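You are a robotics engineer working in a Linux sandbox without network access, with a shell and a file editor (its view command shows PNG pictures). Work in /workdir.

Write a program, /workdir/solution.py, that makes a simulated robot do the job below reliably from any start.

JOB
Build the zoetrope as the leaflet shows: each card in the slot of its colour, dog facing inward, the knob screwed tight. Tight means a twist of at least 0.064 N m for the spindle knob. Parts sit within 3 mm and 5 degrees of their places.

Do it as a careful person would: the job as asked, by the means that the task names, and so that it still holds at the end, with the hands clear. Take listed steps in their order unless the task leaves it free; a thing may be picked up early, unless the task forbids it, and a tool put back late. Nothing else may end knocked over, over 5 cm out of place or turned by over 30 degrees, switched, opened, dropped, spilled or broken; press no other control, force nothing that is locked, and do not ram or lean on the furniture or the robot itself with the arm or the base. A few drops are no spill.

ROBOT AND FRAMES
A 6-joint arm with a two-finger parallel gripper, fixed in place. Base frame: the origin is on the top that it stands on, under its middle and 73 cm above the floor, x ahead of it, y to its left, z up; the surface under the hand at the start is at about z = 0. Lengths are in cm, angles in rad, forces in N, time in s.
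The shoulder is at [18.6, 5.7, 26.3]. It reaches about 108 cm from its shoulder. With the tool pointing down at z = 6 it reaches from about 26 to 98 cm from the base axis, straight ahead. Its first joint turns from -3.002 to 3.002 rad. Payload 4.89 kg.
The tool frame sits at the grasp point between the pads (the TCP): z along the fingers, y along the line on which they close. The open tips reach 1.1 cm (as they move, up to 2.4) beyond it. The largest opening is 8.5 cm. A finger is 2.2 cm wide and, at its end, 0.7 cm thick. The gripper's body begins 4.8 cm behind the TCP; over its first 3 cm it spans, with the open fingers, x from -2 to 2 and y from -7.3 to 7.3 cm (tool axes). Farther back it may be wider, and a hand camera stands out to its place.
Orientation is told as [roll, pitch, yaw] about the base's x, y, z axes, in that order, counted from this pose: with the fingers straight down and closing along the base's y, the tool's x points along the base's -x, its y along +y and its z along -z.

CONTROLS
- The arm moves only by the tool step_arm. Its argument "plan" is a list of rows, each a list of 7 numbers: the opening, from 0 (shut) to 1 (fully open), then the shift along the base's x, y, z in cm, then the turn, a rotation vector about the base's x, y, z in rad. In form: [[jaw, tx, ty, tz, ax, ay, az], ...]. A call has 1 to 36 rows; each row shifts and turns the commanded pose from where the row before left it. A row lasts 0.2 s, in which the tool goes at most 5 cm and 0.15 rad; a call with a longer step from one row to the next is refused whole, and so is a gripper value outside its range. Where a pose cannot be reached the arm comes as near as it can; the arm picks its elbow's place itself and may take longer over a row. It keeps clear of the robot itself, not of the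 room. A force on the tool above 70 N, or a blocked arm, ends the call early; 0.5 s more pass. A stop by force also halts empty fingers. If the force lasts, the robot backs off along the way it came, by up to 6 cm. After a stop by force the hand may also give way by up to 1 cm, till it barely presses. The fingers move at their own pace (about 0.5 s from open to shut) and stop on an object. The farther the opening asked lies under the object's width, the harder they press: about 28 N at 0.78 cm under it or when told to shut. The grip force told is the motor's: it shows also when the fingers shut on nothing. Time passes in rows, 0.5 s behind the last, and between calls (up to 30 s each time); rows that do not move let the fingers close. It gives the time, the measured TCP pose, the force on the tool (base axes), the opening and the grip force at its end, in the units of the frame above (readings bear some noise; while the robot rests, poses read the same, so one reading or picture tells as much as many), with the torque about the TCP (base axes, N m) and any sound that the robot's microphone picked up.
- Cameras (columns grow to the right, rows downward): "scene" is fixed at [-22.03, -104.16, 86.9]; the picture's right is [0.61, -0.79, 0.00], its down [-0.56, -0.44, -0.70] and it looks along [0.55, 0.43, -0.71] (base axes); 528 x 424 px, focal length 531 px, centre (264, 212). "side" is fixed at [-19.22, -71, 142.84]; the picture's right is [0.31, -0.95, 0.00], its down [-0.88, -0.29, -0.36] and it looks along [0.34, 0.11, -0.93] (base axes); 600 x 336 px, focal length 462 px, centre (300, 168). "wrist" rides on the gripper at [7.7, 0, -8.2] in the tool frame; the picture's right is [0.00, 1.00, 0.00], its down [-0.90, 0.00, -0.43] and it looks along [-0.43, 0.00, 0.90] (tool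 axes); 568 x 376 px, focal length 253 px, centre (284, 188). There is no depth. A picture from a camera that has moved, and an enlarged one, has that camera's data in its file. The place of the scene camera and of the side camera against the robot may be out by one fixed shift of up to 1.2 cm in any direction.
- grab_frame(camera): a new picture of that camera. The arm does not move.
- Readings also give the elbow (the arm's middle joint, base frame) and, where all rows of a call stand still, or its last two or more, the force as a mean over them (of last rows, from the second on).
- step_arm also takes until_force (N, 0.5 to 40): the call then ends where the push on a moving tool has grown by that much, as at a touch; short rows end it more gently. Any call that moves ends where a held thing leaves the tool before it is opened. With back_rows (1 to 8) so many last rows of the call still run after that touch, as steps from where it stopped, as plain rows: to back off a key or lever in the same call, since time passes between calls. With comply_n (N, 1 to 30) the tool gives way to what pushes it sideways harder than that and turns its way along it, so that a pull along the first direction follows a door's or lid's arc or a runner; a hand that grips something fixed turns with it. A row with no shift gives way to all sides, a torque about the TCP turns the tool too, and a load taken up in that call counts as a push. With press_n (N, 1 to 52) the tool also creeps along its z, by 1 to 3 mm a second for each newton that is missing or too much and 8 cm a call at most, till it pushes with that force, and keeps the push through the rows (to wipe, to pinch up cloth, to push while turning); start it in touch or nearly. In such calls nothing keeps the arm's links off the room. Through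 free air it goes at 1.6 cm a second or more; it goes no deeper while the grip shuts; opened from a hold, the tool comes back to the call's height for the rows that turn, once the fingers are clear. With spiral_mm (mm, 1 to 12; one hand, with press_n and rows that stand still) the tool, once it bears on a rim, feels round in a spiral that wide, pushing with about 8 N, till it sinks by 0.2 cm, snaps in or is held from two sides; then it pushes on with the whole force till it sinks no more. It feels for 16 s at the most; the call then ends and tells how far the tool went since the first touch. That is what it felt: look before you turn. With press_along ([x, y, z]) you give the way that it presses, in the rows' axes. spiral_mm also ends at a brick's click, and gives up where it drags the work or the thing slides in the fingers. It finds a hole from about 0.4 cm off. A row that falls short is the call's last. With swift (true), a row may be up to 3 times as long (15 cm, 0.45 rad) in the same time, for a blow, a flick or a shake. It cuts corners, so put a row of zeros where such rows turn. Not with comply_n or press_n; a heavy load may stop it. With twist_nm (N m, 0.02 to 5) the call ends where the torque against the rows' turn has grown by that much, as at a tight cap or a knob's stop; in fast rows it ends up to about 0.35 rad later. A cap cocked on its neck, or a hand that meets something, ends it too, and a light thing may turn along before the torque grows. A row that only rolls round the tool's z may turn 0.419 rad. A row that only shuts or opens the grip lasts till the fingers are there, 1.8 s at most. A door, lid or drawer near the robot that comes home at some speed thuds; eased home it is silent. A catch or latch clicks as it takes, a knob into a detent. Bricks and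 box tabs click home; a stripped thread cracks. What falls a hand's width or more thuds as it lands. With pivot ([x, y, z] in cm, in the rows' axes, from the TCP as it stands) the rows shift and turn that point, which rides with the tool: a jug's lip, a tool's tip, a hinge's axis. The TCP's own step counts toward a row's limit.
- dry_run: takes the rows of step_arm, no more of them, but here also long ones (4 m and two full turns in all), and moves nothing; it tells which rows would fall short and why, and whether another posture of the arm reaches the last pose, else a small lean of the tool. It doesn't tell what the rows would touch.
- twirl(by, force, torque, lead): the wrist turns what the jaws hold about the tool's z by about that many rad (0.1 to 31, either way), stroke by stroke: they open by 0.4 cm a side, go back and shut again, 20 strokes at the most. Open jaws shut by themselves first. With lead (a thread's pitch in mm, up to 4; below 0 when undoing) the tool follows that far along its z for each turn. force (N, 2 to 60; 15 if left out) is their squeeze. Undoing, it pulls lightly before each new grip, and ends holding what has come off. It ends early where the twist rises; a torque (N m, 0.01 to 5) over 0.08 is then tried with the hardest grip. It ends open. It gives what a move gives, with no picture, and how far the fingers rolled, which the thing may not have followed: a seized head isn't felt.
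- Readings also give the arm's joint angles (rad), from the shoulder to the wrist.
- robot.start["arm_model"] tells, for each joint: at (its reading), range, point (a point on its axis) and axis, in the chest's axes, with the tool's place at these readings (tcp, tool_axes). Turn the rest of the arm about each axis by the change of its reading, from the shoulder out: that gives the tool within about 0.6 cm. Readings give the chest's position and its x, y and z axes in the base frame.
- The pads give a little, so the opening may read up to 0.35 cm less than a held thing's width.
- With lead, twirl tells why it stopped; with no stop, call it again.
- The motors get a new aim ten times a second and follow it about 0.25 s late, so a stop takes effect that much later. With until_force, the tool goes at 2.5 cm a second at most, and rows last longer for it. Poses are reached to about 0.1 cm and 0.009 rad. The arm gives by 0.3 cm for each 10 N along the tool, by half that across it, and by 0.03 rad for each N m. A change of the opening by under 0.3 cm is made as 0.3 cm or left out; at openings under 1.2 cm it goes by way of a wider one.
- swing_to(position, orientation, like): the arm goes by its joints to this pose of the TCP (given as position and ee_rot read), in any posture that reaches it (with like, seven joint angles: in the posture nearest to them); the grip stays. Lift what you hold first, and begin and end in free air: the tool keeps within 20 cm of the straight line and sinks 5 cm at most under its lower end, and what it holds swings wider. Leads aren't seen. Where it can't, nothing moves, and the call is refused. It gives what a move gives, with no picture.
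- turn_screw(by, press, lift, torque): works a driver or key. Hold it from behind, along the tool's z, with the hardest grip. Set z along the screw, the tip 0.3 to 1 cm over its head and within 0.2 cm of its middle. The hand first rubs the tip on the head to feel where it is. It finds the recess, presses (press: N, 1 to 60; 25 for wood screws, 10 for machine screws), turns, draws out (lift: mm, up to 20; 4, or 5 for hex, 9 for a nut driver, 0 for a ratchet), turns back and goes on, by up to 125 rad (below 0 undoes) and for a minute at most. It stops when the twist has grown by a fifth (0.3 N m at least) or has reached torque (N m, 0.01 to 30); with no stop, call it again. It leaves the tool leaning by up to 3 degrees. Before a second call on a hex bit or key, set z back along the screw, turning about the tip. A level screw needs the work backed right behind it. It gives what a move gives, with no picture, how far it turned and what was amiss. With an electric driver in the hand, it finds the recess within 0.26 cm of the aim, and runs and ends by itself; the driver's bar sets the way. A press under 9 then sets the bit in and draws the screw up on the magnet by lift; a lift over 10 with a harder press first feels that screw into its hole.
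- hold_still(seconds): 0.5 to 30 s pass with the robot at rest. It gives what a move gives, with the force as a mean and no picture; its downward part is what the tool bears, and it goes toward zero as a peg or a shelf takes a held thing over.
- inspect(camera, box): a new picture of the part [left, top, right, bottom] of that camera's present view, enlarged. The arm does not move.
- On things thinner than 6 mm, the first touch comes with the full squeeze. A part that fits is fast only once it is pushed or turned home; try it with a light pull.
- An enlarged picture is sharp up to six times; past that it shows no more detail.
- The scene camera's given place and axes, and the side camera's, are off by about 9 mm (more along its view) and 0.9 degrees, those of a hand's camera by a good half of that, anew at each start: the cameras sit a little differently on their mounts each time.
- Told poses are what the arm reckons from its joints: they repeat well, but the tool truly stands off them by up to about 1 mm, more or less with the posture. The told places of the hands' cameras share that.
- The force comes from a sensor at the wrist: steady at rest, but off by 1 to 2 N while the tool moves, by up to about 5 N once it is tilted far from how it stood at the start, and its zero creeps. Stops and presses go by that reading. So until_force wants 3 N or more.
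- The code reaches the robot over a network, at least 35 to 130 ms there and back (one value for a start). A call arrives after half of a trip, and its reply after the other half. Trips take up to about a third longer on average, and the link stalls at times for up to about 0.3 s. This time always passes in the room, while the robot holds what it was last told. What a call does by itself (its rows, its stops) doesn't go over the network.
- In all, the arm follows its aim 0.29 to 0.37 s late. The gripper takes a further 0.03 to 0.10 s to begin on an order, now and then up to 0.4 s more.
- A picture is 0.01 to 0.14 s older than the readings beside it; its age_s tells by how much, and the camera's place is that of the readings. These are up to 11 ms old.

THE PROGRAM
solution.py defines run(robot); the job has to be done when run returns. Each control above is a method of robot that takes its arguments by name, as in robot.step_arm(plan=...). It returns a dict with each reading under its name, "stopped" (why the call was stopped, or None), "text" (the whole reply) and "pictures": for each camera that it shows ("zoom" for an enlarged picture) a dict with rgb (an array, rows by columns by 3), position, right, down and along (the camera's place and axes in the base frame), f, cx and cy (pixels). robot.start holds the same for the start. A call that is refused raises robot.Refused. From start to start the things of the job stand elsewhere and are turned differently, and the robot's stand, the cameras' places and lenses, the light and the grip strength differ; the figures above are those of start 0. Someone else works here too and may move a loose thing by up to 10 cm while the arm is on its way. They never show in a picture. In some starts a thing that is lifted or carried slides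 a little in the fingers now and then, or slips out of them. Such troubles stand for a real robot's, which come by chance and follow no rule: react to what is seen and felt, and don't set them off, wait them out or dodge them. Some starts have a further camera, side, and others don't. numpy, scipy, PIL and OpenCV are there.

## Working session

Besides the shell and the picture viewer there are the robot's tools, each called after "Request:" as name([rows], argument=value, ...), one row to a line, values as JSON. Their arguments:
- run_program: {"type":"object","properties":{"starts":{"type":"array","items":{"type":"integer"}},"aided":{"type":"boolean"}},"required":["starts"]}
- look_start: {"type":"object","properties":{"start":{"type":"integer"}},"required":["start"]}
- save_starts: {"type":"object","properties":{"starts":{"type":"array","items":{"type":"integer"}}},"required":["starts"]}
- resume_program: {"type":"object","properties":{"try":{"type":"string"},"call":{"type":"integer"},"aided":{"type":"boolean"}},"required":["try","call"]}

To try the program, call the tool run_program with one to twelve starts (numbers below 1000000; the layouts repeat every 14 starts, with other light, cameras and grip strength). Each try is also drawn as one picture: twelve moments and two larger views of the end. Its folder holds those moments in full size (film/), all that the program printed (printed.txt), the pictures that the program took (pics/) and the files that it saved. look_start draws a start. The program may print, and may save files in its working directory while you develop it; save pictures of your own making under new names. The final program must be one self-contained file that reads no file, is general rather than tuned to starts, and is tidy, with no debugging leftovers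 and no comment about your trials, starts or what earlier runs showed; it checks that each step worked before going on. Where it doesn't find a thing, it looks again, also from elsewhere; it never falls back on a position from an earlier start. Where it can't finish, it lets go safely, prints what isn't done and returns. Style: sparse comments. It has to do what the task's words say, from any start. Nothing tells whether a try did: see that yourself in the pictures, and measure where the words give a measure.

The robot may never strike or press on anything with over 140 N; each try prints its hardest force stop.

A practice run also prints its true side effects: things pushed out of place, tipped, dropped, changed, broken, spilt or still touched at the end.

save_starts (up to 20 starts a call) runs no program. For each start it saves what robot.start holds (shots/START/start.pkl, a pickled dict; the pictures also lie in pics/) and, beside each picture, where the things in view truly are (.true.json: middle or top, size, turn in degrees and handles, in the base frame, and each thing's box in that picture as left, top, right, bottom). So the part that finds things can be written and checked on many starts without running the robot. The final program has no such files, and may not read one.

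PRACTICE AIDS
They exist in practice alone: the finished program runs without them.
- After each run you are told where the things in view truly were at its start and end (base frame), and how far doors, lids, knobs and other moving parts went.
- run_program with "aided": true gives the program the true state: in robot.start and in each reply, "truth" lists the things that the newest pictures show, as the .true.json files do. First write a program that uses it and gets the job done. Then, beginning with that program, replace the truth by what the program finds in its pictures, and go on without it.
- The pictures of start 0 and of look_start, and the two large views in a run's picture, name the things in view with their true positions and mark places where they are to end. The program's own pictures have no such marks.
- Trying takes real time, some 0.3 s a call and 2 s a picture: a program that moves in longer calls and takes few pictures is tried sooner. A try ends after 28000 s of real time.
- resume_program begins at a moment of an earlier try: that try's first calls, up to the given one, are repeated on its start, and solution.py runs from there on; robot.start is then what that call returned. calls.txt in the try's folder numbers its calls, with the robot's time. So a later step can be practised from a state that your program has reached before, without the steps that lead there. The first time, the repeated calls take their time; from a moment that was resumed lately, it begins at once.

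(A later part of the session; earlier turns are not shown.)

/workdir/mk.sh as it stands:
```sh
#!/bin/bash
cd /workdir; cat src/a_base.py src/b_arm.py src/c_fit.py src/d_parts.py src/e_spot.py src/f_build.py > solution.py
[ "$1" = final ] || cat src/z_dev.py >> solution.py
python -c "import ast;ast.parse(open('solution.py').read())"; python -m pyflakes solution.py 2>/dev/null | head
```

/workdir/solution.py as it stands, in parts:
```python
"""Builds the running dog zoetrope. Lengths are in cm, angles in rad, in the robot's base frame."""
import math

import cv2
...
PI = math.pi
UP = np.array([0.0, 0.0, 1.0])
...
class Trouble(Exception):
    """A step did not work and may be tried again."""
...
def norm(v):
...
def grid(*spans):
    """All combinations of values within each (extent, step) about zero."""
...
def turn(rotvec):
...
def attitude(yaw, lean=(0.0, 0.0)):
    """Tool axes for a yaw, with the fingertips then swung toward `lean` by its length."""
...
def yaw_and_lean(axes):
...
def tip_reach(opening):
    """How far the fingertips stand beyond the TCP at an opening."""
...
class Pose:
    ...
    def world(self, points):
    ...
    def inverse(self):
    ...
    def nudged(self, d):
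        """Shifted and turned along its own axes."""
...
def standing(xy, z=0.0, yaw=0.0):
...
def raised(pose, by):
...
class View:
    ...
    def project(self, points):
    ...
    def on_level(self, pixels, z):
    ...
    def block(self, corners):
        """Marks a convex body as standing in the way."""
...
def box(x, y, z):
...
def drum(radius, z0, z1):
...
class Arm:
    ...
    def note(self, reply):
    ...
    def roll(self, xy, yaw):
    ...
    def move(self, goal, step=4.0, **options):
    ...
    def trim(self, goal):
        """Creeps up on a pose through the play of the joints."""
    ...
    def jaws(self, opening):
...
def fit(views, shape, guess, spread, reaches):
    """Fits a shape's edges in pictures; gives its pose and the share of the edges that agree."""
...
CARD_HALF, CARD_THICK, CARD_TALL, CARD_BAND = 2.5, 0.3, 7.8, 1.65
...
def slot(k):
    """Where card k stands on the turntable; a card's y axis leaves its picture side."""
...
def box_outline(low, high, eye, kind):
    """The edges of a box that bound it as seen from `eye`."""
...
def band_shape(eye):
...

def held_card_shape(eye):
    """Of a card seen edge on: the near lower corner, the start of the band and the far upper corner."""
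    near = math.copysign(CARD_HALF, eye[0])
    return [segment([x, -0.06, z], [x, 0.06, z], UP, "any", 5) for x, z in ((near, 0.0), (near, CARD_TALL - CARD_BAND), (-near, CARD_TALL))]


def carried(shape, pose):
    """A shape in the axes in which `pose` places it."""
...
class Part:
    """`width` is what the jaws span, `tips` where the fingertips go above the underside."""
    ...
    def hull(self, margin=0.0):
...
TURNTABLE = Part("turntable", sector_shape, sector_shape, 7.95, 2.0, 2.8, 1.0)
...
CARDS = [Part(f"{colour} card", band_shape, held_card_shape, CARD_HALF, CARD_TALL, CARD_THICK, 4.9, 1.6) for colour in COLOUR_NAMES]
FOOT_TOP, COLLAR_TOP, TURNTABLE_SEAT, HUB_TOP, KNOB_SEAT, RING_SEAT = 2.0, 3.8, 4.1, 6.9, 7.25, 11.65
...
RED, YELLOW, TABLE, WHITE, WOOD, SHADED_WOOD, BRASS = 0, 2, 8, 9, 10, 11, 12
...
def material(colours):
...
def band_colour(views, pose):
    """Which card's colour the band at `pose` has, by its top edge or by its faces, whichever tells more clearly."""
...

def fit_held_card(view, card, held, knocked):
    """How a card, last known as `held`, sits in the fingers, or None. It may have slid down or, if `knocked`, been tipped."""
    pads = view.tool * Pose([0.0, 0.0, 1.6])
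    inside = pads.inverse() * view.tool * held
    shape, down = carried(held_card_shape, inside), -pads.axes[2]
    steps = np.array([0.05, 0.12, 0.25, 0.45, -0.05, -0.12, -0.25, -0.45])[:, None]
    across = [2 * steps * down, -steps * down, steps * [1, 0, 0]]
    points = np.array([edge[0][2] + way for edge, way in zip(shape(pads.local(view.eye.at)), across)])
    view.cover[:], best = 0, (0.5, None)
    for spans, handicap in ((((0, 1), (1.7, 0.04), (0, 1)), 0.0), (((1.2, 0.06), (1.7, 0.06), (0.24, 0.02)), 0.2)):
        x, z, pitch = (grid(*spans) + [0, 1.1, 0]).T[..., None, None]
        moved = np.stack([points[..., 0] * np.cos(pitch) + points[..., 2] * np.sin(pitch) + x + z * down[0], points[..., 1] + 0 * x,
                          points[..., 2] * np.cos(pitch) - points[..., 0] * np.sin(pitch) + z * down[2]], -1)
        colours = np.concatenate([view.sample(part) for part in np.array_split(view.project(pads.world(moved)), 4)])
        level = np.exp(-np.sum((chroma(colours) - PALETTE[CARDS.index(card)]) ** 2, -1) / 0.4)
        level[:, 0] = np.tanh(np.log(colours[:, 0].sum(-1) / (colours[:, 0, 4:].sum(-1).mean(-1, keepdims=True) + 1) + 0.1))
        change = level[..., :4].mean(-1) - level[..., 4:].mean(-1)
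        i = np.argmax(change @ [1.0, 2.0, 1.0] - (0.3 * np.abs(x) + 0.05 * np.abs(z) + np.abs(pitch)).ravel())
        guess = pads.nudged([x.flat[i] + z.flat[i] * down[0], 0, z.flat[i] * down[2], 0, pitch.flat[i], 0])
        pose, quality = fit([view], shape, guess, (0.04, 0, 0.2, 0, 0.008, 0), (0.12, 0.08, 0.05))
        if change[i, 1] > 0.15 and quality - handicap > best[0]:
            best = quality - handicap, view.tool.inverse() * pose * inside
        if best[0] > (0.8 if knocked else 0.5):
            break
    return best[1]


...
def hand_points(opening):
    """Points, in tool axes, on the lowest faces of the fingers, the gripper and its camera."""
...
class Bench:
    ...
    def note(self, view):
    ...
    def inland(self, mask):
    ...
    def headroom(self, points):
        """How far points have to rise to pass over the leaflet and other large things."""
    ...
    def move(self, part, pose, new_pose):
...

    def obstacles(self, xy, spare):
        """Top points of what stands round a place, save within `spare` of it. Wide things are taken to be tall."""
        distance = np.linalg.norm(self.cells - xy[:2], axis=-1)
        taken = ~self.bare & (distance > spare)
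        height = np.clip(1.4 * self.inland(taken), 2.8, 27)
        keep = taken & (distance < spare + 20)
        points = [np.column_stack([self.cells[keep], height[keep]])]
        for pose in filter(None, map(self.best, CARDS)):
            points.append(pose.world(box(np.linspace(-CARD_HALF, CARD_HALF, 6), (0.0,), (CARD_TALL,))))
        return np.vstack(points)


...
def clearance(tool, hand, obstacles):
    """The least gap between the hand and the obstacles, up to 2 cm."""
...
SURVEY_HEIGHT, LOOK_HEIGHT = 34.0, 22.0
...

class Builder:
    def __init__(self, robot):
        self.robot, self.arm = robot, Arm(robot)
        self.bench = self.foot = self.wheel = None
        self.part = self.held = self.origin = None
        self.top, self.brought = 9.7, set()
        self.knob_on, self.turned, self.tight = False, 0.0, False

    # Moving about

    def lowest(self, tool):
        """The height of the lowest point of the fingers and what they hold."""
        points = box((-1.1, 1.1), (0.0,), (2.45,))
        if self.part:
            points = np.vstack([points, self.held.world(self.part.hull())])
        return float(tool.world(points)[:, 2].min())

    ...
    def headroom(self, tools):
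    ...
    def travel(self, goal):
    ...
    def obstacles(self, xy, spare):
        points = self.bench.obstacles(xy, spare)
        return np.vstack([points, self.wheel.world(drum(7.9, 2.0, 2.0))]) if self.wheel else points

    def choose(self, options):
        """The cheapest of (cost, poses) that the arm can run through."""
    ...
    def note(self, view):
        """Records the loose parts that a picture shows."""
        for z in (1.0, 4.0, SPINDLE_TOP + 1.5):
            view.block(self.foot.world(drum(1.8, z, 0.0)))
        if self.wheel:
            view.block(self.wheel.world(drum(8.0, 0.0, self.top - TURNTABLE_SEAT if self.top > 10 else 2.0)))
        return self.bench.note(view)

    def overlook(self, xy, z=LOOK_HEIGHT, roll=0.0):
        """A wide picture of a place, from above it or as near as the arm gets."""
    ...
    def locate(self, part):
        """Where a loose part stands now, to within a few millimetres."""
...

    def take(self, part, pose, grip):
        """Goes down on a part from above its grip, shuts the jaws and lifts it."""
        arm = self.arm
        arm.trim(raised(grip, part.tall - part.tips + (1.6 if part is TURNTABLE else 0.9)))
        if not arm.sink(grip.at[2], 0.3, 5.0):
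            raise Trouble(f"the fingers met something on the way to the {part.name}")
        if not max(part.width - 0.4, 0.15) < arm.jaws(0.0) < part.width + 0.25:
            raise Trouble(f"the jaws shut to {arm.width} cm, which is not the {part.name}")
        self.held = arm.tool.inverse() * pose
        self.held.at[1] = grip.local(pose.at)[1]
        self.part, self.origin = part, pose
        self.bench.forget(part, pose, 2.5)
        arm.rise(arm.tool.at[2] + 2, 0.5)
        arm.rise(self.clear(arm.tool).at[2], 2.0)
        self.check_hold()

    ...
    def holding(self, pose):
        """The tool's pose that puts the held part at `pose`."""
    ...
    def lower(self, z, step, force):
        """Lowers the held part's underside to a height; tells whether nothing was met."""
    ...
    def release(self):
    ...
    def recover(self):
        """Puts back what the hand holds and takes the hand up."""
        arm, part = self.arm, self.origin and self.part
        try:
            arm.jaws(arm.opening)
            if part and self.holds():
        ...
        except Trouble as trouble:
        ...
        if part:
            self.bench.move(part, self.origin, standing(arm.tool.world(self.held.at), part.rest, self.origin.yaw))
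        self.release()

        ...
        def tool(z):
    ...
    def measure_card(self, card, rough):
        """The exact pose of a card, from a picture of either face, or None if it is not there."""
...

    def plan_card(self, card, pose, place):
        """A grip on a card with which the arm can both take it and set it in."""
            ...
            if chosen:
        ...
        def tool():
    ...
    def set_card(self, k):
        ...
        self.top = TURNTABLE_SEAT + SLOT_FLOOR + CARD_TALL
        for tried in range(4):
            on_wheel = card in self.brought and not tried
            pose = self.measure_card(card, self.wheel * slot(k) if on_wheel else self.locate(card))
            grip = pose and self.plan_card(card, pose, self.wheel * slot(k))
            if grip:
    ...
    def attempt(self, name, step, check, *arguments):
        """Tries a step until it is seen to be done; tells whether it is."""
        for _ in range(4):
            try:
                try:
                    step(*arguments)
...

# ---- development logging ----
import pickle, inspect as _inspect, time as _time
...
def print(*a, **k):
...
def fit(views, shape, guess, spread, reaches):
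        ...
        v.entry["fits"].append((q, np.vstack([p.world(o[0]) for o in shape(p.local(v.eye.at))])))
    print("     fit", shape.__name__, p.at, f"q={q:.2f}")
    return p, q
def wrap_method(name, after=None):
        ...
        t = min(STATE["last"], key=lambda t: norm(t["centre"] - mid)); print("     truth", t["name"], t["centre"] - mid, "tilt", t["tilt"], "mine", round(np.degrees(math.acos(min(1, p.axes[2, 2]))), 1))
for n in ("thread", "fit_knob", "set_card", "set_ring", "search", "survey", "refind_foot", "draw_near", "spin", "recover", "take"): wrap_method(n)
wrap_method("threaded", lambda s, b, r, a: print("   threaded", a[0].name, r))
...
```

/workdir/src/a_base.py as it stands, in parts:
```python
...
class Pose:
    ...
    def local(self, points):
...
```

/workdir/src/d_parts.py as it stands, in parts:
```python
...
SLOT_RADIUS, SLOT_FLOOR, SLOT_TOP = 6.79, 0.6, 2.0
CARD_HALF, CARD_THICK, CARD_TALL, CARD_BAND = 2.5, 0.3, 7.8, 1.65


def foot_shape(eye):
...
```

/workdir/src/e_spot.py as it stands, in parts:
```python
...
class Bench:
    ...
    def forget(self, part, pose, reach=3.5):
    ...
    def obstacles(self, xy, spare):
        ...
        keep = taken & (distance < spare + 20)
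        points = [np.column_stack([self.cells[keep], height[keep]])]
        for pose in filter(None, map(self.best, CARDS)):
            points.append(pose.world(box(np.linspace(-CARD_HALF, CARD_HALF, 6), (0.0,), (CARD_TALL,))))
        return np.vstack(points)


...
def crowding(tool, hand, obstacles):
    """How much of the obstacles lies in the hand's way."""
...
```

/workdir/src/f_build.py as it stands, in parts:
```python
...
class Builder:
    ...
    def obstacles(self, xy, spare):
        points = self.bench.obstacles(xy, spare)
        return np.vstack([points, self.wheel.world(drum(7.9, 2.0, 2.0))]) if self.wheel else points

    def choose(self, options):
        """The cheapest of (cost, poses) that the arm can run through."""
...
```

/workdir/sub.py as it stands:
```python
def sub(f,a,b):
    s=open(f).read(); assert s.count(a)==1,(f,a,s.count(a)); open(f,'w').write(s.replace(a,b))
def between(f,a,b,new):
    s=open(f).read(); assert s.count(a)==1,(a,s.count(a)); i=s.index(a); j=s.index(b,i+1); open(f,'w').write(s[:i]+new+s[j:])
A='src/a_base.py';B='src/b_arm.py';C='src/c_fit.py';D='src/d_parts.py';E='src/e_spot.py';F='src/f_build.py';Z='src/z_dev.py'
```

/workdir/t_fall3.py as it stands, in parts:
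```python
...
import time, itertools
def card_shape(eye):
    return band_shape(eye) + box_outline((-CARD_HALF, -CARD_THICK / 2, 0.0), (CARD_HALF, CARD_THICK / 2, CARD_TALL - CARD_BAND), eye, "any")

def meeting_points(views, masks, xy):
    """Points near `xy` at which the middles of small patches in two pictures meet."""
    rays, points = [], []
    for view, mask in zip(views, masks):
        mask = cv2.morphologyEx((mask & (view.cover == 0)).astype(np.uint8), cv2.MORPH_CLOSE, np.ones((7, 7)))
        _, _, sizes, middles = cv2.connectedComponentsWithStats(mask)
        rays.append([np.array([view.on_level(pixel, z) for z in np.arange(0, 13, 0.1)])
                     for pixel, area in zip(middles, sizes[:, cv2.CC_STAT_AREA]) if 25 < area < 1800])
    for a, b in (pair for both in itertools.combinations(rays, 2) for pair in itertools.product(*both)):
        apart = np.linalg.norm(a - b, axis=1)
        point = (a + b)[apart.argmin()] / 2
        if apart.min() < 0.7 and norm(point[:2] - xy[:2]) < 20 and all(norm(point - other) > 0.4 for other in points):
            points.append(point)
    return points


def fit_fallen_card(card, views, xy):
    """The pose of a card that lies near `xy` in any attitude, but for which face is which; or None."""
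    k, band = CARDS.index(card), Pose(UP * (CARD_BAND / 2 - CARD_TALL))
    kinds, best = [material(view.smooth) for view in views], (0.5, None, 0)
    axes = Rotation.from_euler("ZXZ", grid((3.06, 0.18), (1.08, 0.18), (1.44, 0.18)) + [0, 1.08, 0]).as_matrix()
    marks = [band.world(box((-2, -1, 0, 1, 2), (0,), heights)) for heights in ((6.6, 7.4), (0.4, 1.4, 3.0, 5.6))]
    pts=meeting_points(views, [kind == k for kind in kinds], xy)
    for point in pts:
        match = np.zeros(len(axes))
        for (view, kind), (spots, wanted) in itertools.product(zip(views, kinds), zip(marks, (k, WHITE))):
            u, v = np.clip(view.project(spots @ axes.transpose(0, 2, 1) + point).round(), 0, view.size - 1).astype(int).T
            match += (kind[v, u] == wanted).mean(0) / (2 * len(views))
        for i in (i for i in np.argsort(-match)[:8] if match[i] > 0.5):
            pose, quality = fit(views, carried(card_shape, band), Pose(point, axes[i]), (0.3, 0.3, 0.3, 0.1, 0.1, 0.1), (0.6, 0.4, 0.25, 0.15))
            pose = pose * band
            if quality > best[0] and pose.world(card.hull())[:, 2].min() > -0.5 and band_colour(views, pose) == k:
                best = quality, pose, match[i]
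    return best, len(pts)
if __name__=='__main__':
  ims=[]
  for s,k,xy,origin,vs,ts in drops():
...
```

```bash
cd /workdir; cp -r src /tmp/src_before_fallen; python - <<'EOF'
from sub import *
sub(A,'import math\n','import itertools\nimport math\n')
sub(D,'''def held_card_shape(eye):''','''def card_shape(eye):
    return band_shape(eye) + box_outline((-CARD_HALF, -CARD_THICK / 2, 0.0), (CARD_HALF, CARD_THICK / 2, CARD_TALL - CARD_BAND), eye, "any")


def held_card_shape(eye):''')
sub(E,'''def fit_held_card(''','''def meeting_points(views, masks, xy):
    """Points near `xy` at which the middles of small patches in two pictures meet."""
    rays, points = [], []
    for view, mask in zip(views, masks):
        mask = cv2.morphologyEx((mask & (view.cover == 0)).astype(np.uint8), cv2.MORPH_CLOSE, np.ones((7, 7)))
        _, _, sizes, middles = cv2.connectedComponentsWithStats(mask)
        rays.append([np.array([view.on_level(pixel, z) for z in np.arange(0, 13, 0.1)])
                     for pixel, area in zip(middles, sizes[:, cv2.CC_STAT_AREA]) if 25 < area < 1800])
    for a, b in (pair for both in itertools.combinations(rays, 2) for pair in itertools.product(*both)):
        apart = np.linalg.norm(a - b, axis=1)
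        point = (a + b)[apart.argmin()] / 2
        if apart.min() < 0.7 and norm(point[:2] - xy[:2]) < 20 and all(norm(point - other) > 0.4 for other in points):
            points.append(point)
    return points


def fit_fallen_card(card, views, xy):
    """The pose of a card that lies near `xy` in any attitude, but for which face is which; or None."""
    k, band = CARDS.index(card), Pose(UP * (CARD_BAND / 2 - CARD_TALL))
    kinds, best = [material(view.smooth) for view in views], (1.1, None)
    axes = Rotation.from_euler("ZXZ", grid((3.06, 0.18), (1.08, 0.18), (1.44, 0.18)) + [0, 1.08, 0]).as_matrix()
    marks = [band.world(box((-2, -1, 0, 1, 2), (0,), heights)) for heights in ((6.6, 7.4), (0.4, 1.4, 3.0, 5.6))]
    for point in meeting_points(views, [kind == k for kind in kinds], xy):
        match = np.zeros(len(axes))
        for (view, kind), (spots, wanted) in itertools.product(zip(views, kinds), zip(marks, (k, WHITE))):
            u, v = np.clip(view.project(spots @ axes.transpose(0, 2, 1) + point).round(), 0, view.size - 1).astype(int).T
            match += (kind[v, u] == wanted).mean(0) / (2 * len(views))
        for i in [i for i in np.argsort(-match)[:8] if match[i] > 0.5]:
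            pose, quality = fit(views, carried(card_shape, band), Pose(point, axes[i]), [0.3] * 3 + [0.1] * 3, (0.6, 0.4, 0.25, 0.15))
            pose = pose * band
            if quality + match[i] > best[0] and pose.world(card.hull())[:, 2].min() > -0.5 and band_colour(views, pose) == k:
                best = quality + match[i], pose
    return best[1]


def fit_held_card(''')
sub(E,'''    def obstacles(self, xy, spare):''','''    def clearings(self):
        """Places on the bare table, the roomiest and nearest to the foot first."""
        room = np.minimum(self.inland(self.bare), 11.0)
        merit = np.where(room > 5.5, room - 0.12 * np.linalg.norm(self.cells - self.middle, axis=-1), 0.0)
        while merit.max() > 0:
            xy = self.cells.reshape(-1, 2)[merit.argmax()]
            merit[np.linalg.norm(self.cells - xy, axis=-1) < 7] = 0.0
            yield xy

    def obstacles(self, xy, spare):''')
sub(F,'''class Builder:
''','''def edge_grips(pose, angle):
    """The tool on the long edges of a card, near its band, at an angle to its length; no pad reaches into the table."""
    for side, yaw in itertools.product((1, -1), (PI / 2, -PI / 2)):
        grip = pose * Pose(UP * (CARD_TALL - 1.7), turn([side * angle, 0.0, 0.0]) @ attitude(yaw))
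        grip = grip.nudged([0, 0, 0.5 - tip_reach(2 * CARD_HALF), 0, 0, 0])
        grip = raised(grip, max(0.0, 0.04 - grip.world(box((-1.1, 1.1), (-3, 3), (tip_reach(2 * CARD_HALF),)))[:, 2].min()))
        if -grip.axes[2, 2] > 0.65 and grip.world(hand_points(2 * CARD_HALF))[:, 2].min() > -0.5:
            yield grip


class Builder:
''')
sub(F,'''        self.top, self.brought = 9.7, set()
''','''        self.top, self.brought, self.strays = 9.7, set(), {}
''')
sub(F,'''        points = box((-1.1, 1.1), (0.0,), (2.45,))
''','''        points = hand_points(0.0)
''')
sub(F,'''height of the lowest point of the fingers and what they hold''','''height of the lowest point of the hand and what it holds''')
sub(F,'''        return np.vstack([points, self.wheel.world(drum(7.9, 2.0, 2.0))]) if self.wheel else points
''','''        return np.vstack([points, self.wheel_hull()]) if self.wheel else points

    def wheel_hull(self):
        return self.wheel.world(drum(8.0, 0.0, self.top - TURNTABLE_SEAT if self.top > 10 else TURNTABLE.tall))
''')
sub(F,'''            view.block(self.wheel.world(drum(8.0, 0.0, self.top - TURNTABLE_SEAT if self.top > 10 else 2.0)))
''','''            view.block(self.wheel_hull())
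''')
sub(F,'''    def take(self, part, pose, grip):''','''    def take(self, part, pose, grip, opening=0.0):''')
sub(F,'''< arm.jaws(0.0) < part.width + 0.25''','''< arm.jaws(opening) < part.width + 0.25''')
sub(F,'''            self.bench.move(part, self.origin, standing(arm.tool.world(self.held.at), part.rest, self.origin.yaw))
''','''            self.strays[part.name] = standing(arm.tool.world(self.held.at), part.rest, self.origin.yaw)
            self.bench.move(part, self.origin, self.strays[part.name])
''')
sub(F,'''    def plan_card(self, card, pose, place):''','''    def find_card(self, k):
        """The exact pose of a card, which is first stood up if it has fallen; or None."""
        card = CARDS[k]
        pose = self.measure_card(card, self.wheel * slot(k)) if card in self.brought else None
        rough = self.strays.pop(card.name, None)
        if not pose and not rough:
            rough = self.locate(card)
            pose = self.measure_card(card, rough)
        if not pose:
            self.strays[card.name] = rough = self.stand_up(card, rough.at)
            pose = rough and self.measure_card(card, rough)
        return pose

    def stand_up(self, card, xy):
        """Moves a card that lies near `xy` by its edges until it stands upright; gives its pose, or None."""
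        arm, hand = self.arm, hand_points(2 * CARD_HALF + 1.4)
        edgewise = Part(card.name, band_shape, None, CARD_HALF, CARD_TALL, 2 * CARD_HALF, CARD_TALL - 2.4)
        for _ in range(5):
            views = [self.overlook(xy, LOOK_HEIGHT, roll) for roll in (-2.1, 0.0, 2.1)]
            pose = fit_fallen_card(card, views, xy)
            print("   fallen", pose and (pose.world(UP * 3.9), pose.axes[2]))
            if not pose or pose.axes[2, 2] > 0.997:
                return pose and standing(pose.at, pose.at[2], pose.yaw)
            for view in views:
                self.note(view)
            obstacles = self.obstacles(pose.world(UP * CARD_TALL / 2), 5.5)
            grip = self.choose([(cost + 1.5 * (1 + grip.axes[2, 2]) - clearance(grip, hand, obstacles), [grip])
                                for angle, cost in ((0, 0), (0.4, 0), (PI / 4, 0), (1.2, 1), (PI / 2, 1)) for grip in edge_grips(pose, angle)])
            if not grip:
                raise Trouble(f"the {card.name} lies where it cannot be taken")
            place = self.plan_clearing(pose.inverse() * grip[0])
            arm.opening = edgewise.width + 1.4
            self.travel(raised(grip[0], 3.5))
            self.take(edgewise, pose, grip[0], edgewise.width - 0.2)
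            self.travel(raised(self.holding(place), 2.0))
            arm.trim(raised(self.holding(place), 1.0))
            self.lower(-0.6, 0.08, 3.0)
            self.release()
            xy = place.world(UP * CARD_TALL / 2)
        return None

    def plan_clearing(self, grip):
        """Where a card so gripped can be stood on the bare table, or else laid flat to be taken anew."""
        upright, hand = -grip.axes[2, 2] > 0.65, hand_points(2 * CARD_HALF + 1.4)
        flat = Pose([0.0, 0.0, CARD_THICK / 2], turn([-math.copysign(PI / 2, grip.axes[1, 2]), 0.0, 0.0])) * Pose(-UP * CARD_TALL / 2)
        for xy in itertools.islice(self.bench.clearings(), 8):
            obstacles, options = self.obstacles(xy, 0.0), []
            for yaw in np.arange(12) * PI / 6:
                place = standing(xy, 0.0, yaw) * (Pose([0.0, 0.0, 0.0]) if upright else flat)
                tools = [place * grip] + ([] if upright else list(edge_grips(place, PI / 4)))
                if not self.headroom(tools) and min(clearance(tool, hand, obstacles) for tool in tools) > 1.5:
                    options.append((max(abs(self.arm.roll(xy, yaw_and_lean(tool.axes)[0])) for tool in tools), tools))
            chosen = self.choose(options)
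            if chosen:
                return chosen[0] * grip.inverse()
        raise Trouble("there is no room to set a card down")

    def plan_card(self, card, pose, place):''')
sub(F,'''        for tried in range(4):
            on_wheel = card in self.brought and not tried
            pose = self.measure_card(card, self.wheel * slot(k) if on_wheel else self.locate(card))
''','''        for _ in range(4):
            pose = self.find_card(k)
''')
sub(Z,'"spin", "recover", "take"): wrap_method(n)','"spin", "recover", "take", "stand_up"): wrap_method(n)\nwrap_method("plan_clearing", lambda s, b, r, a: print("   clearing", r.at, r.axes[2], yaw_and_lean((r * a[0]).axes)))')
sub(Z,'''    print("     fit", shape.__name__''','''    if len(views) < 3: print("     fit", shape.__name__''')
EOF
./mk.sh; python - <<'EOF'
import re
s=open('/workdir/solution.py').read().split('# ---- development')[0]
exec(s)
np.set_printoptions(precision=2,suppress=True)
for tilt in (0,0.7,PI/2,-PI/2):
    pose=Pose([50,0,0.15],turn([tilt,0,0]))
    for a in (0,0.4,PI/4,1.2,PI/2):
        for g in edge_grips(pose,a):
            rel=pose.inverse()*g
            flat = Pose([0.0, 0.0, CARD_THICK / 2], turn([-math.copysign(PI / 2, rel.axes[1, 2]), 0.0, 0.0])) * Pose(-UP * CARD_TALL / 2)
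            print(round(tilt,2),round(a,2),g.at,g.axes[:,2],g.axes[:,0],'flat z',(flat*rel).axes[:,2])
EOF
```

```text
0 0 [50.    0.    7.82] [ 0.  0. -1.] [-0. -1.  0.] flat z [ 0. -1. -0.]
0 0 [50.    0.    7.82] [ 0.  0. -1.] [-0.  1.  0.] flat z [ 0. -1. -0.]
0 0 [50.    0.    7.82] [ 0.  0. -1.] [-0. -1.  0.] flat z [ 0. -1. -0.]
0 0 [50.    0.    7.82] [ 0.  0. -1.] [-0.  1.  0.] flat z [ 0. -1. -0.]
0 0.4 [50.   -0.61  7.69] [ 0.    0.39 -0.92] [-0.   -0.92 -0.39] flat z [ 0.   -0.92 -0.39]
0 0.4 [50.   -0.61  7.69] [ 0.    0.39 -0.92] [-0.    0.92  0.39] flat z [ 0.   -0.92 -0.39]
0 0.4 [50.    0.61  7.69] [ 0.   -0.39 -0.92] [-0.   -0.92  0.39] flat z [ 0.    0.92 -0.39]
0 0.4 [50.    0.61  7.69] [ 0.   -0.39 -0.92] [-0.    0.92 -0.39] flat z [ 0.    0.92 -0.39]
0 0.79 [50.   -1.11  7.36] [ 0.    0.71 -0.71] [-0.   -0.71 -0.71] flat z [ 0.   -0.71 -0.71]
0 0.79 [50.   -1.11  7.36] [ 0.    0.71 -0.71] [-0.    0.71  0.71] flat z [ 0.   -0.71 -0.71]
0 0.79 [50.    1.11  7.36] [ 0.   -0.71 -0.71] [-0.   -0.71  0.71] flat z [ 0.    0.71 -0.71]
0 0.79 [50.    1.11  7.36] [ 0.   -0.71 -0.71] [-0.    0.71 -0.71] flat z [ 0.    0.71 -0.71]
0.7 0 [50.   -4.94  6.01] [ 0.    0.64 -0.76] [-0.   -0.76 -0.64] flat z [ 0. -1. -0.]
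0.7 0 [50.   -4.94  6.01] [ 0.    0.64 -0.76] [-0.    0.76  0.64] flat z [ 0. -1. -0.]
0.7 0 [50.   -4.94  6.01] [ 0.    0.64 -0.76] [-0.   -0.76 -0.64] flat z [ 0. -1. -0.]
0.7 0 [50.   -4.94  6.01] [ 0.    0.64 -0.76] [-0.    0.76  0.64] flat z [ 0. -1. -0.]
0.7 0.4 [50.   -4.39  6.31] [ 0.    0.3  -0.96] [-0.   -0.96 -0.3 ] flat z [ 0.    0.92 -0.39]
0.7 0.4 [50.   -4.39  6.31] [ 0.    0.3  -0.96] [-0.    0.96  0.3 ] flat z [ 0.    0.92 -0.39]
0.7 0.79 [50.   -3.8   6.38] [ 0.   -0.09 -1.  ] [-0.   -1.    0.09] flat z [ 0.    0.71 -0.71]
0.7 0.79 [50.   -3.8   6.38] [ 0.   -0.09 -1.  ] [-0.    1.   -0.09] flat z [ 0.    0.71 -0.71]
0.7 1.2 [50.   -3.18  6.19] [ 0.   -0.48 -0.88] [-0.   -0.88  0.48] flat z [ 0.    0.36 -0.93]
0.7 1.2 [50.   -3.18  6.19] [ 0.   -0.48 -0.88] [-0.    0.88 -0.48] flat z [ 0.    0.36 -0.93]
1.57 0.79 [50.   -7.21  2.28] [ 0.    0.71 -0.71] [-0.    0.71  0.71] flat z [ 0.    0.71 -0.71]
1.57 1.2 [50.   -6.67  2.36] [ 0.    0.36 -0.93] [-0.   -0.93 -0.36] flat z [ 0.    0.36 -0.93]
1.57 1.2 [50.   -6.67  2.36] [ 0.    0.36 -0.93] [-0.    0.93  0.36] flat z [ 0.    0.36 -0.93]
1.57 1.57 [50.   -6.1   2.11] [ 0.  0. -1.] [-0. -1.  0.] flat z [ 0.  0. -1.]
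1.57 1.57 [50.   -6.1   2.11] [ 0.  0. -1.] [-0.  1.  0.] flat z [ 0.  0. -1.]
-1.57 0.79 [50.    7.21  2.28] [ 0.   -0.71 -0.71] [-0.   -0.71  0.71] flat z [ 0.   -0.71 -0.71]
-1.57 1.2 [50.    6.67  2.36] [ 0.   -0.36 -0.93] [-0.   -0.93  0.36] flat z [ 0.   -0.36 -0.93]
-1.57 1.2 [50.    6.67  2.36] [ 0.   -0.36 -0.93] [-0.    0.93 -0.36] flat z [ 0.   -0.36 -0.93]
-1.57 1.57 [50.    6.1   2.11] [ 0.  0. -1.] [-0. -1.  0.] flat z [ 0.  0. -1.]
-1.57 1.57 [50.    6.1   2.11] [ 0.  0. -1.] [-0.  1.  0.] flat z [ 0.  0. -1.]
```

```bash
cd /workdir; python res.py 028_start54 'arm.rise(22); wheel_on(); survey()
b.strays["orange card"] = standing((62.0, -26.0), 1.6)
print("RESULT", b.attempt("orange", b.set_card, b.card_stands, 1))'
```

```text
(no output)
```

Request:
resume_program(try="028_start54", call=440, aided=true)

```text
start 54: the program ran to its end; ended at 1197 s after 472 calls; force stops 0; side effects: none; picture: runs/035_start54/film.png
truly, at the start (base frame, cm): zoetrope foot middle [50.8, -31.4, 4.1], turned -49.0 degrees; picture card middle [44.1, -14.5, 5.5], turned -14.0 degrees; picture card middle [67.8, -25.0, 5.5], turned -50.0 degrees; picture card middle [37.6, -7.7, 5.5], turned -14.0 degrees; picture card middle [76.8, -27.8, 5.5], turned -50.0 degrees; picture card middle [36.3, -12.5, 5.5], turned -14.0 degrees; picture card middle [71.7, -21.7, 5.5], turned -50.0 degrees; picture card middle [73.0, -31.1, 5.5], turned -50.0 degrees; picture card middle [45.3, -9.7, 5.5], turned -14.0 degrees; slotted turntable middle [94.5, -46.1, 1.4], turned 64.0 degrees; rim ring middle [25.9, 7.9, 0.7], turned -79.0 degrees; bearing collar middle [34.9, -26.9, 0.9], turned -1.0 degrees; nylon washer middle [65.4, -38.7,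 2.3], turned 127.0 degrees; nylon washer middle [68.8, -43.1, 2.3], turned 127.0 degrees; spindle knob middle [50.9, -5.3, 1.2], turned 123.0 degrees; card rack middle [40.8, -11.1, 1.5], turned -14.0 degrees
truly, at the end (base frame, cm): zoetrope foot middle [50.6, -31.4, 4.1], turned -59.0 degrees; picture card middle [45.9, -26.5, 8.6], turned 44.0 degrees; picture card middle [63.3, -28.4, 0.2], turned -50.0 degrees; picture card middle [37.6, -7.7, 5.5], turned -14.0 degrees; picture card middle [76.8, -27.8, 5.5], turned -50.0 degrees; picture card middle [36.3, -12.5, 5.5], turned -15.0 degrees; picture card middle [71.6, -21.7, 5.5], turned -50.0 degrees; picture card middle [73.0, -31.1, 5.5], turned -50.0 degrees; picture card middle [45.3, -9.7, 5.5], turned -14.0 degrees; slotted turntable middle [50.6, -31.4, 5.5], turned 44.0 degrees; rim ring middle [25.9, 7.9, 0.7], turned -79.0 degrees; nylon washer middle [50.6, -31.4, 7.1], turned 117.0 degrees; spindle knob middle [50.6, -31.4, 8.5], turned -43.0 degrees; peg block middle [67.1, -40.9, 1.3], turned -53.0 degrees
```

```bash
cd /workdir; cut -c1-200 runs/035_start54/dev.txt | grep -v "fit " | tail -40
```

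```text
[8 616s]  > survey
[21 632s]  > set_card 1
[21 632s]  > stand_up orange card [ 62.  -26.    1.6]
[30 650s]    fallen (array([ 63.21, -28.51,   0.24]), array([-0.04,  1.  , -0.01]))
[35 650s]    clearing [ 32.81 -25.41  -0.  ] [-0.  0.  1.] (0.5235987755982987, array([0.68, 0.39]))
[37 664s]    ! ['stopped in row 21: the force on the tool changed by as much as was ask'] [60.93, -30.81, 6.66] F [2.9, 1.6, -0.4] w 6.4
[37 664s] Trouble with orange: the hand met something on its way down
[37 664s]  > recover
[41 670s]  > set_card 1
[41 670s]  > search orange card
[56 683s]  > survey
[113 758s] Trouble with orange: the orange card is nowhere to be seen
[113 758s]  > recover
[116 762s]  > set_card 1
[116 762s]  > search orange card
[137 784s]  > survey
[194 858s] Trouble with orange: the orange card is nowhere to be seen
[194 858s]  > recover
[197 862s]  > set_card 1
[197 862s]  > search orange card
[218 884s]  > survey
[238 912s]  > search orange card
[259 935s]  > survey
[276 961s]    located orange card [  2.53 -40.81   1.6 ] 12
[282 961s]    lift 13.01140982489447
[290 976s]  > stand_up orange card [  2.53 -40.81   1.6 ]
[293 978s]    lift 12.576118017894263
[303 992s]    fallen None
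[309 996s]  > search orange card
[330 1020s]  > survey
[359 1061s]    located orange card [  5.68 -41.52   1.6 ] 12
[364 1061s]    lift 12.964616192745126
[372 1076s]  > stand_up orange card [  5.68 -41.52   1.6 ]
[375 1078s]    lift 12.30521596372192
[385 1091s]    fallen None
[391 1095s]  > search orange card
[412 1118s]  > survey
[469 1193s] Trouble with orange: the orange card is nowhere to be seen
[469 1193s]  > recover
[472 1197s] RESULT False
```

```bash
cd /workdir; python - <<'EOF'
from sub import *
sub(F,'''def edge_grips(pose, angle):
    """The tool on the long edges of a card, near its band, at an angle to its length; no pad reaches into the table."""''','''def edge_grips(pose, angle, height=CARD_TALL - 1.7):
    """The tool on the long edges of a card, at an angle to its length; no pad reaches into the table."""''')
sub(F,'Pose(UP * (CARD_TALL - 1.7), turn','Pose(UP * height, turn')
between(F,'''        points = self.bench.obstacles(xy, spare)
''','''    def choose(''','''        points = [self.bench.obstacles(xy, spare)]
        if self.wheel:
            points.append(self.wheel.world(drum(TURNTABLE.radius, 1.0, TURNTABLE.tall)))
            points += [(self.wheel * slot(CARDS.index(card))).world(CARD_TOP) for card in self.brought]
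        return np.vstack(points)

''')
sub(F,'''            view.block(self.wheel_hull())
''','''            view.block(self.wheel.world(drum(8.0, 0.0, self.top - TURNTABLE_SEAT if self.top > 10 else TURNTABLE.tall)))
''')
sub(E,'''        points = [np.column_stack([self.cells[keep], height[keep]])]
        for pose in filter(None, map(self.best, CARDS)):
            points.append(pose.world(box(np.linspace(-CARD_HALF, CARD_HALF, 6), (0.0,), (CARD_TALL,))))
        return np.vstack(points)
''','''        cards = [pose.world(CARD_TOP) for pose in filter(None, map(self.best, CARDS))]
        return np.vstack([np.column_stack([self.cells[keep], height[keep]]), *cards])
''')
sub(D,'''CARD_HALF, CARD_THICK, CARD_TALL, CARD_BAND = 2.5, 0.3, 7.8, 1.65
''','''CARD_HALF, CARD_THICK, CARD_TALL, CARD_BAND = 2.5, 0.3, 7.8, 1.65
CARD_TOP = box(np.linspace(-CARD_HALF, CARD_HALF, 6), (0.0,), (CARD_TALL,))
''')
between(F,'''    def find_card(self, k):''','''    def plan_clearing(''','''    def find_card(self, k):
        """The exact pose of a card, which is first stood up if it has fallen; or None."""
        card = CARDS[k]
        pose = self.measure_card(card, self.wheel * slot(k)) if card in self.brought else None
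        if not pose and not self.strays.get(card.name):
            self.strays[card.name] = self.locate(card)
            pose = self.measure_card(card, self.strays[card.name])
        if not pose:
            self.strays[card.name] = rough = self.stand_up(card)
            pose = rough and self.measure_card(card, rough)
        return pose

    def stand_up(self, card):
        """Moves a stray card by its edges until it stands upright; gives its pose, or None."""
        arm = self.arm
        edgewise = Part(card.name, band_shape, None, CARD_HALF, CARD_TALL, 2 * CARD_HALF, CARD_TALL - 2.4)
        for _ in range(5):
            xy = self.strays[card.name].world(UP * CARD_TALL / 2)
            views = [self.overlook(xy, LOOK_HEIGHT, roll) for roll in (-2.1, 0.0, 2.1)]
            pose = fit_fallen_card(card, views, xy)
            print("   fallen", pose and (pose.world(UP * 3.9), pose.axes[2]))
            if not pose or pose.axes[2, 2] > 0.997:
                return pose and standing(pose.at, pose.at[2], pose.yaw)
            for view in views:
                self.note(view)
            self.bench.forget(card, pose, self.bench.HALF)
            grip = self.plan_edge_grip(pose)
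            place = self.plan_clearing(pose.inverse() * grip)
            arm.opening = edgewise.width + 1.4
            self.travel(raised(grip, 3.5))
            self.take(edgewise, pose, grip, edgewise.width - 0.2)
            self.travel(raised(self.holding(place), 2.0))
            arm.trim(raised(self.holding(place), 1.0))
            self.lower(-0.6, 0.08, 3.0)
            self.release()
            self.strays[card.name] = place
        return None

    def plan_edge_grip(self, pose):
        """The clearest grip on a fallen card; one that can stand it up at once is preferred, one tried before is not."""
        hand, obstacles = hand_points(2 * CARD_HALF + 1.4), self.obstacles(pose.world(UP * CARD_TALL / 2), 5.5)
        grips = [(0, grip) for angle in (0.0, 0.4, PI / 4) for grip in edge_grips(pose, angle)]
        grips += [(4, grip) for angle in (1.2, PI / 2, 1.9) for height in (1.7, 3.9, 6.1) for grip in edge_grips(pose, angle, height)]
        options = [(cost + 6 * (1 + grip.axes[2, 2]) + crowding(grip, hand, obstacles)
                    + 50 * sum(norm(grip.at - other.at) < 0.4 for other in self.tried), [grip]) for cost, grip in grips]
        chosen = self.choose(options)
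        if not chosen:
            raise Trouble("it lies where it cannot be taken")
        self.tried += chosen
        return chosen[0]

''')
sub(F,"self.top, self.brought, self.strays = 9.7, set(), {}","self.top, self.brought, self.strays, self.tried = 9.7, set(), {}, []")
sub(Z,'wrap_method("plan_clearing"','wrap_method("plan_edge_grip", lambda s, b, r, a: print("   edge grip", r.at, r.axes[:, 2], a[0].local(r.at)))\nwrap_method("plan_clearing"')
EOF
python res.py 028_start54 'arm.rise(22); wheel_on(); survey()
b.brought.add(CARDS[0])
b.strays["orange card"] = standing((62.0, -26.0), 1.6)
print("RESULT", b.attempt("orange", b.set_card, b.card_stands, 1))'
```

```text
(no output)
```

Request:
resume_program(try="028_start54", call=440, aided=true)

```text
start 54: the program ran to its end; ended at 725 s after 73 calls; force stops 0; side effects: none; picture: runs/036_start54/film.png
truly, at the start (base frame, cm): zoetrope foot middle [50.8, -31.4, 4.1], turned -49.0 degrees; picture card middle [44.1, -14.5, 5.5], turned -14.0 degrees; picture card middle [67.8, -25.0, 5.5], turned -50.0 degrees; picture card middle [37.6, -7.7, 5.5], turned -14.0 degrees; picture card middle [76.8, -27.8, 5.5], turned -50.0 degrees; picture card middle [36.3, -12.5, 5.5], turned -14.0 degrees; picture card middle [71.7, -21.7, 5.5], turned -50.0 degrees; picture card middle [73.0, -31.1, 5.5], turned -50.0 degrees; picture card middle [45.3, -9.7, 5.5], turned -14.0 degrees; slotted turntable middle [94.5, -46.1, 1.4], turned 64.0 degrees; rim ring middle [25.9, 7.9, 0.7], turned -79.0 degrees; bearing collar middle [34.9, -26.9, 0.9], turned -1.0 degrees; nylon washer middle [65.4, -38.7, 2.3], turned 127.0 degrees; nylon washer middle [68.8, -43.1, 2.3], turned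 127.0 degrees; spindle knob middle [50.9, -5.3, 1.2], turned 123.0 degrees; card rack middle [40.8, -11.1, 1.5], turned -14.0 degrees
truly, at the end (base frame, cm): zoetrope foot middle [50.8, -31.4, 4.1], turned -59.0 degrees; picture card middle [46.5, -26.2, 8.6], turned 40.0 degrees; picture card middle [63.3, -28.4, 0.2], turned -50.0 degrees; picture card middle [37.6, -7.7, 5.5], turned -14.0 degrees; picture card middle [76.8, -27.8, 5.5], turned -50.0 degrees; picture card middle [36.3, -12.5, 5.5], turned -15.0 degrees; picture card middle [71.6, -21.7, 5.5], turned -50.0 degrees; picture card middle [73.0, -31.1, 5.5], turned -50.0 degrees; picture card middle [45.3, -9.7, 5.5], turned -14.0 degrees; slotted turntable middle [50.8, -31.4, 5.5], turned 40.0 degrees; rim ring middle [25.9, 7.9, 0.7], turned -79.0 degrees; nylon washer middle [50.8, -31.4, 7.1], turned 113.0 degrees; spindle knob middle [50.8, -31.4, 8.5], turned -43.0 degrees; card rack middle [72.3, -26.4, 1.5], turned -50.0 degrees; peg block middle [67.1, -40.9, 1.3], turned -53.0 degrees; leaflet middle [80.5, -6.9, 13.3], turned -43.0 degrees
```

```bash
cd /workdir; cut -c1-200 runs/036_start54/dev.txt | grep -v "fit " | head -60
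```

```text
[2 0s]  > refind_foot
[8 616s]  > survey
[21 632s]  > set_card 1
[21 632s]  > stand_up orange card
[30 650s]    fallen (array([ 63.22, -28.51,   0.21]), array([-0.03,  1.  , -0.02]))
[31 650s]    edge grip [ 63.61 -28.24   2.44] [-0.25 -0.17 -0.95] [-0.02  2.22  3.38]
[31 650s] Trouble with orange: there is no room to set a card down
[31 650s]  > recover
[34 657s]  > set_card 1
[34 657s]  > stand_up orange card
[43 674s]    fallen (array([ 63.23, -28.52,   0.15]), array([-0.04,  1.  , -0.01]))
[44 674s]    edge grip [ 63.26 -28.58   2.23] [-0.02  0.04 -1.  ] [-0.02  2.09  3.9 ]
[44 674s] Trouble with orange: there is no room to set a card down
[44 674s]  > recover
[47 680s]  > set_card 1
[47 680s]  > stand_up orange card
[56 696s]    fallen (array([ 63.22, -28.53,   0.24]), array([-0.06,  1.  , -0.01]))
[57 696s]    edge grip [ 64.52 -27.56   2.55] [ 0.25  0.28 -0.93] [-0.05  2.29  2.26]
[57 696s] Trouble with orange: there is no room to set a card down
[57 696s]  > recover
[60 702s]  > set_card 1
[60 702s]  > stand_up orange card
[69 719s]    fallen (array([ 63.24, -28.5 ,   0.22]), array([-0.04,  1.  ,  0.02]))
[70 719s]    edge grip [ 62.86 -28.89   2.49] [ 0.24  0.25 -0.94] [-0.03  2.26  4.48]
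[70 719s] Trouble with orange: there is no room to set a card down
[70 719s]  > recover
[73 725s] RESULT False
```

```bash
cd /workdir; python - <<'EOF'
from sub import *
sub(F,"if not self.headroom(tools) and","if self.headroom(tools) < 2 and")
EOF
python res.py 028_start54 'arm.rise(22); wheel_on(); survey()
b.brought.add(CARDS[0])
b.strays["orange card"] = standing((62.0, -26.0), 1.6)
print("RESULT", b.attempt("orange", b.set_card, b.card_stands, 1))'
```

```text
(no output)
```

Request:
resume_program(try="028_start54", call=440, aided=true)

```text
start 54: the program ran to its end; ended at 1152 s after 422 calls; force stops 1, the hardest at 70 N; side effects: none; picture: runs/037_start54/film.png
truly, at the start (base frame, cm): zoetrope foot middle [50.8, -31.4, 4.1], turned -49.0 degrees; picture card middle [44.1, -14.5, 5.5], turned -14.0 degrees; picture card middle [67.8, -25.0, 5.5], turned -50.0 degrees; picture card middle [37.6, -7.7, 5.5], turned -14.0 degrees; picture card middle [76.8, -27.8, 5.5], turned -50.0 degrees; picture card middle [36.3, -12.5, 5.5], turned -14.0 degrees; picture card middle [71.7, -21.7, 5.5], turned -50.0 degrees; picture card middle [73.0, -31.1, 5.5], turned -50.0 degrees; picture card middle [45.3, -9.7, 5.5], turned -14.0 degrees; slotted turntable middle [94.5, -46.1, 1.4], turned 64.0 degrees; rim ring middle [25.9, 7.9, 0.7], turned -79.0 degrees; bearing collar middle [34.9, -26.9, 0.9], turned -1.0 degrees; nylon washer middle [65.4, -38.7, 2.3], turned 127.0 degrees; nylon washer middle [68.8, -43.1, 2.3], turned 127.0 degrees; spindle knob middle [50.9, -5.3, 1.2], turned 123.0 degrees; card rack middle [40.8, -11.1, 1.5], turned -14.0 degrees
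truly, at the end (base frame, cm): zoetrope foot middle [50.8, -31.4, 4.1], turned -59.0 degrees; picture card middle [46.5, -26.2, 8.6], turned 40.0 degrees; picture card middle [62.4, -27.9, 0.2], turned -47.0 degrees; picture card middle [37.6, -7.7, 5.5], turned -14.0 degrees; picture card middle [76.8, -27.8, 5.5], turned -50.0 degrees; picture card middle [36.3, -12.5, 5.5], turned -15.0 degrees; picture card middle [71.6, -21.7, 5.5], turned -50.0 degrees; picture card middle [73.0, -31.1, 5.5], turned -50.0 degrees; picture card middle [45.3, -9.7, 5.5], turned -14.0 degrees; slotted turntable middle [50.8, -31.4, 5.5], turned 40.0 degrees; rim ring middle [25.9, 7.9, 0.7], turned -79.0 degrees; nylon washer middle [50.8, -31.4, 7.1], turned 113.0 degrees; spindle knob middle [50.8, -31.4, 8.5], turned -43.0 degrees; peg block middle [67.1, -40.9, 1.3], turned -53.0 degrees
```

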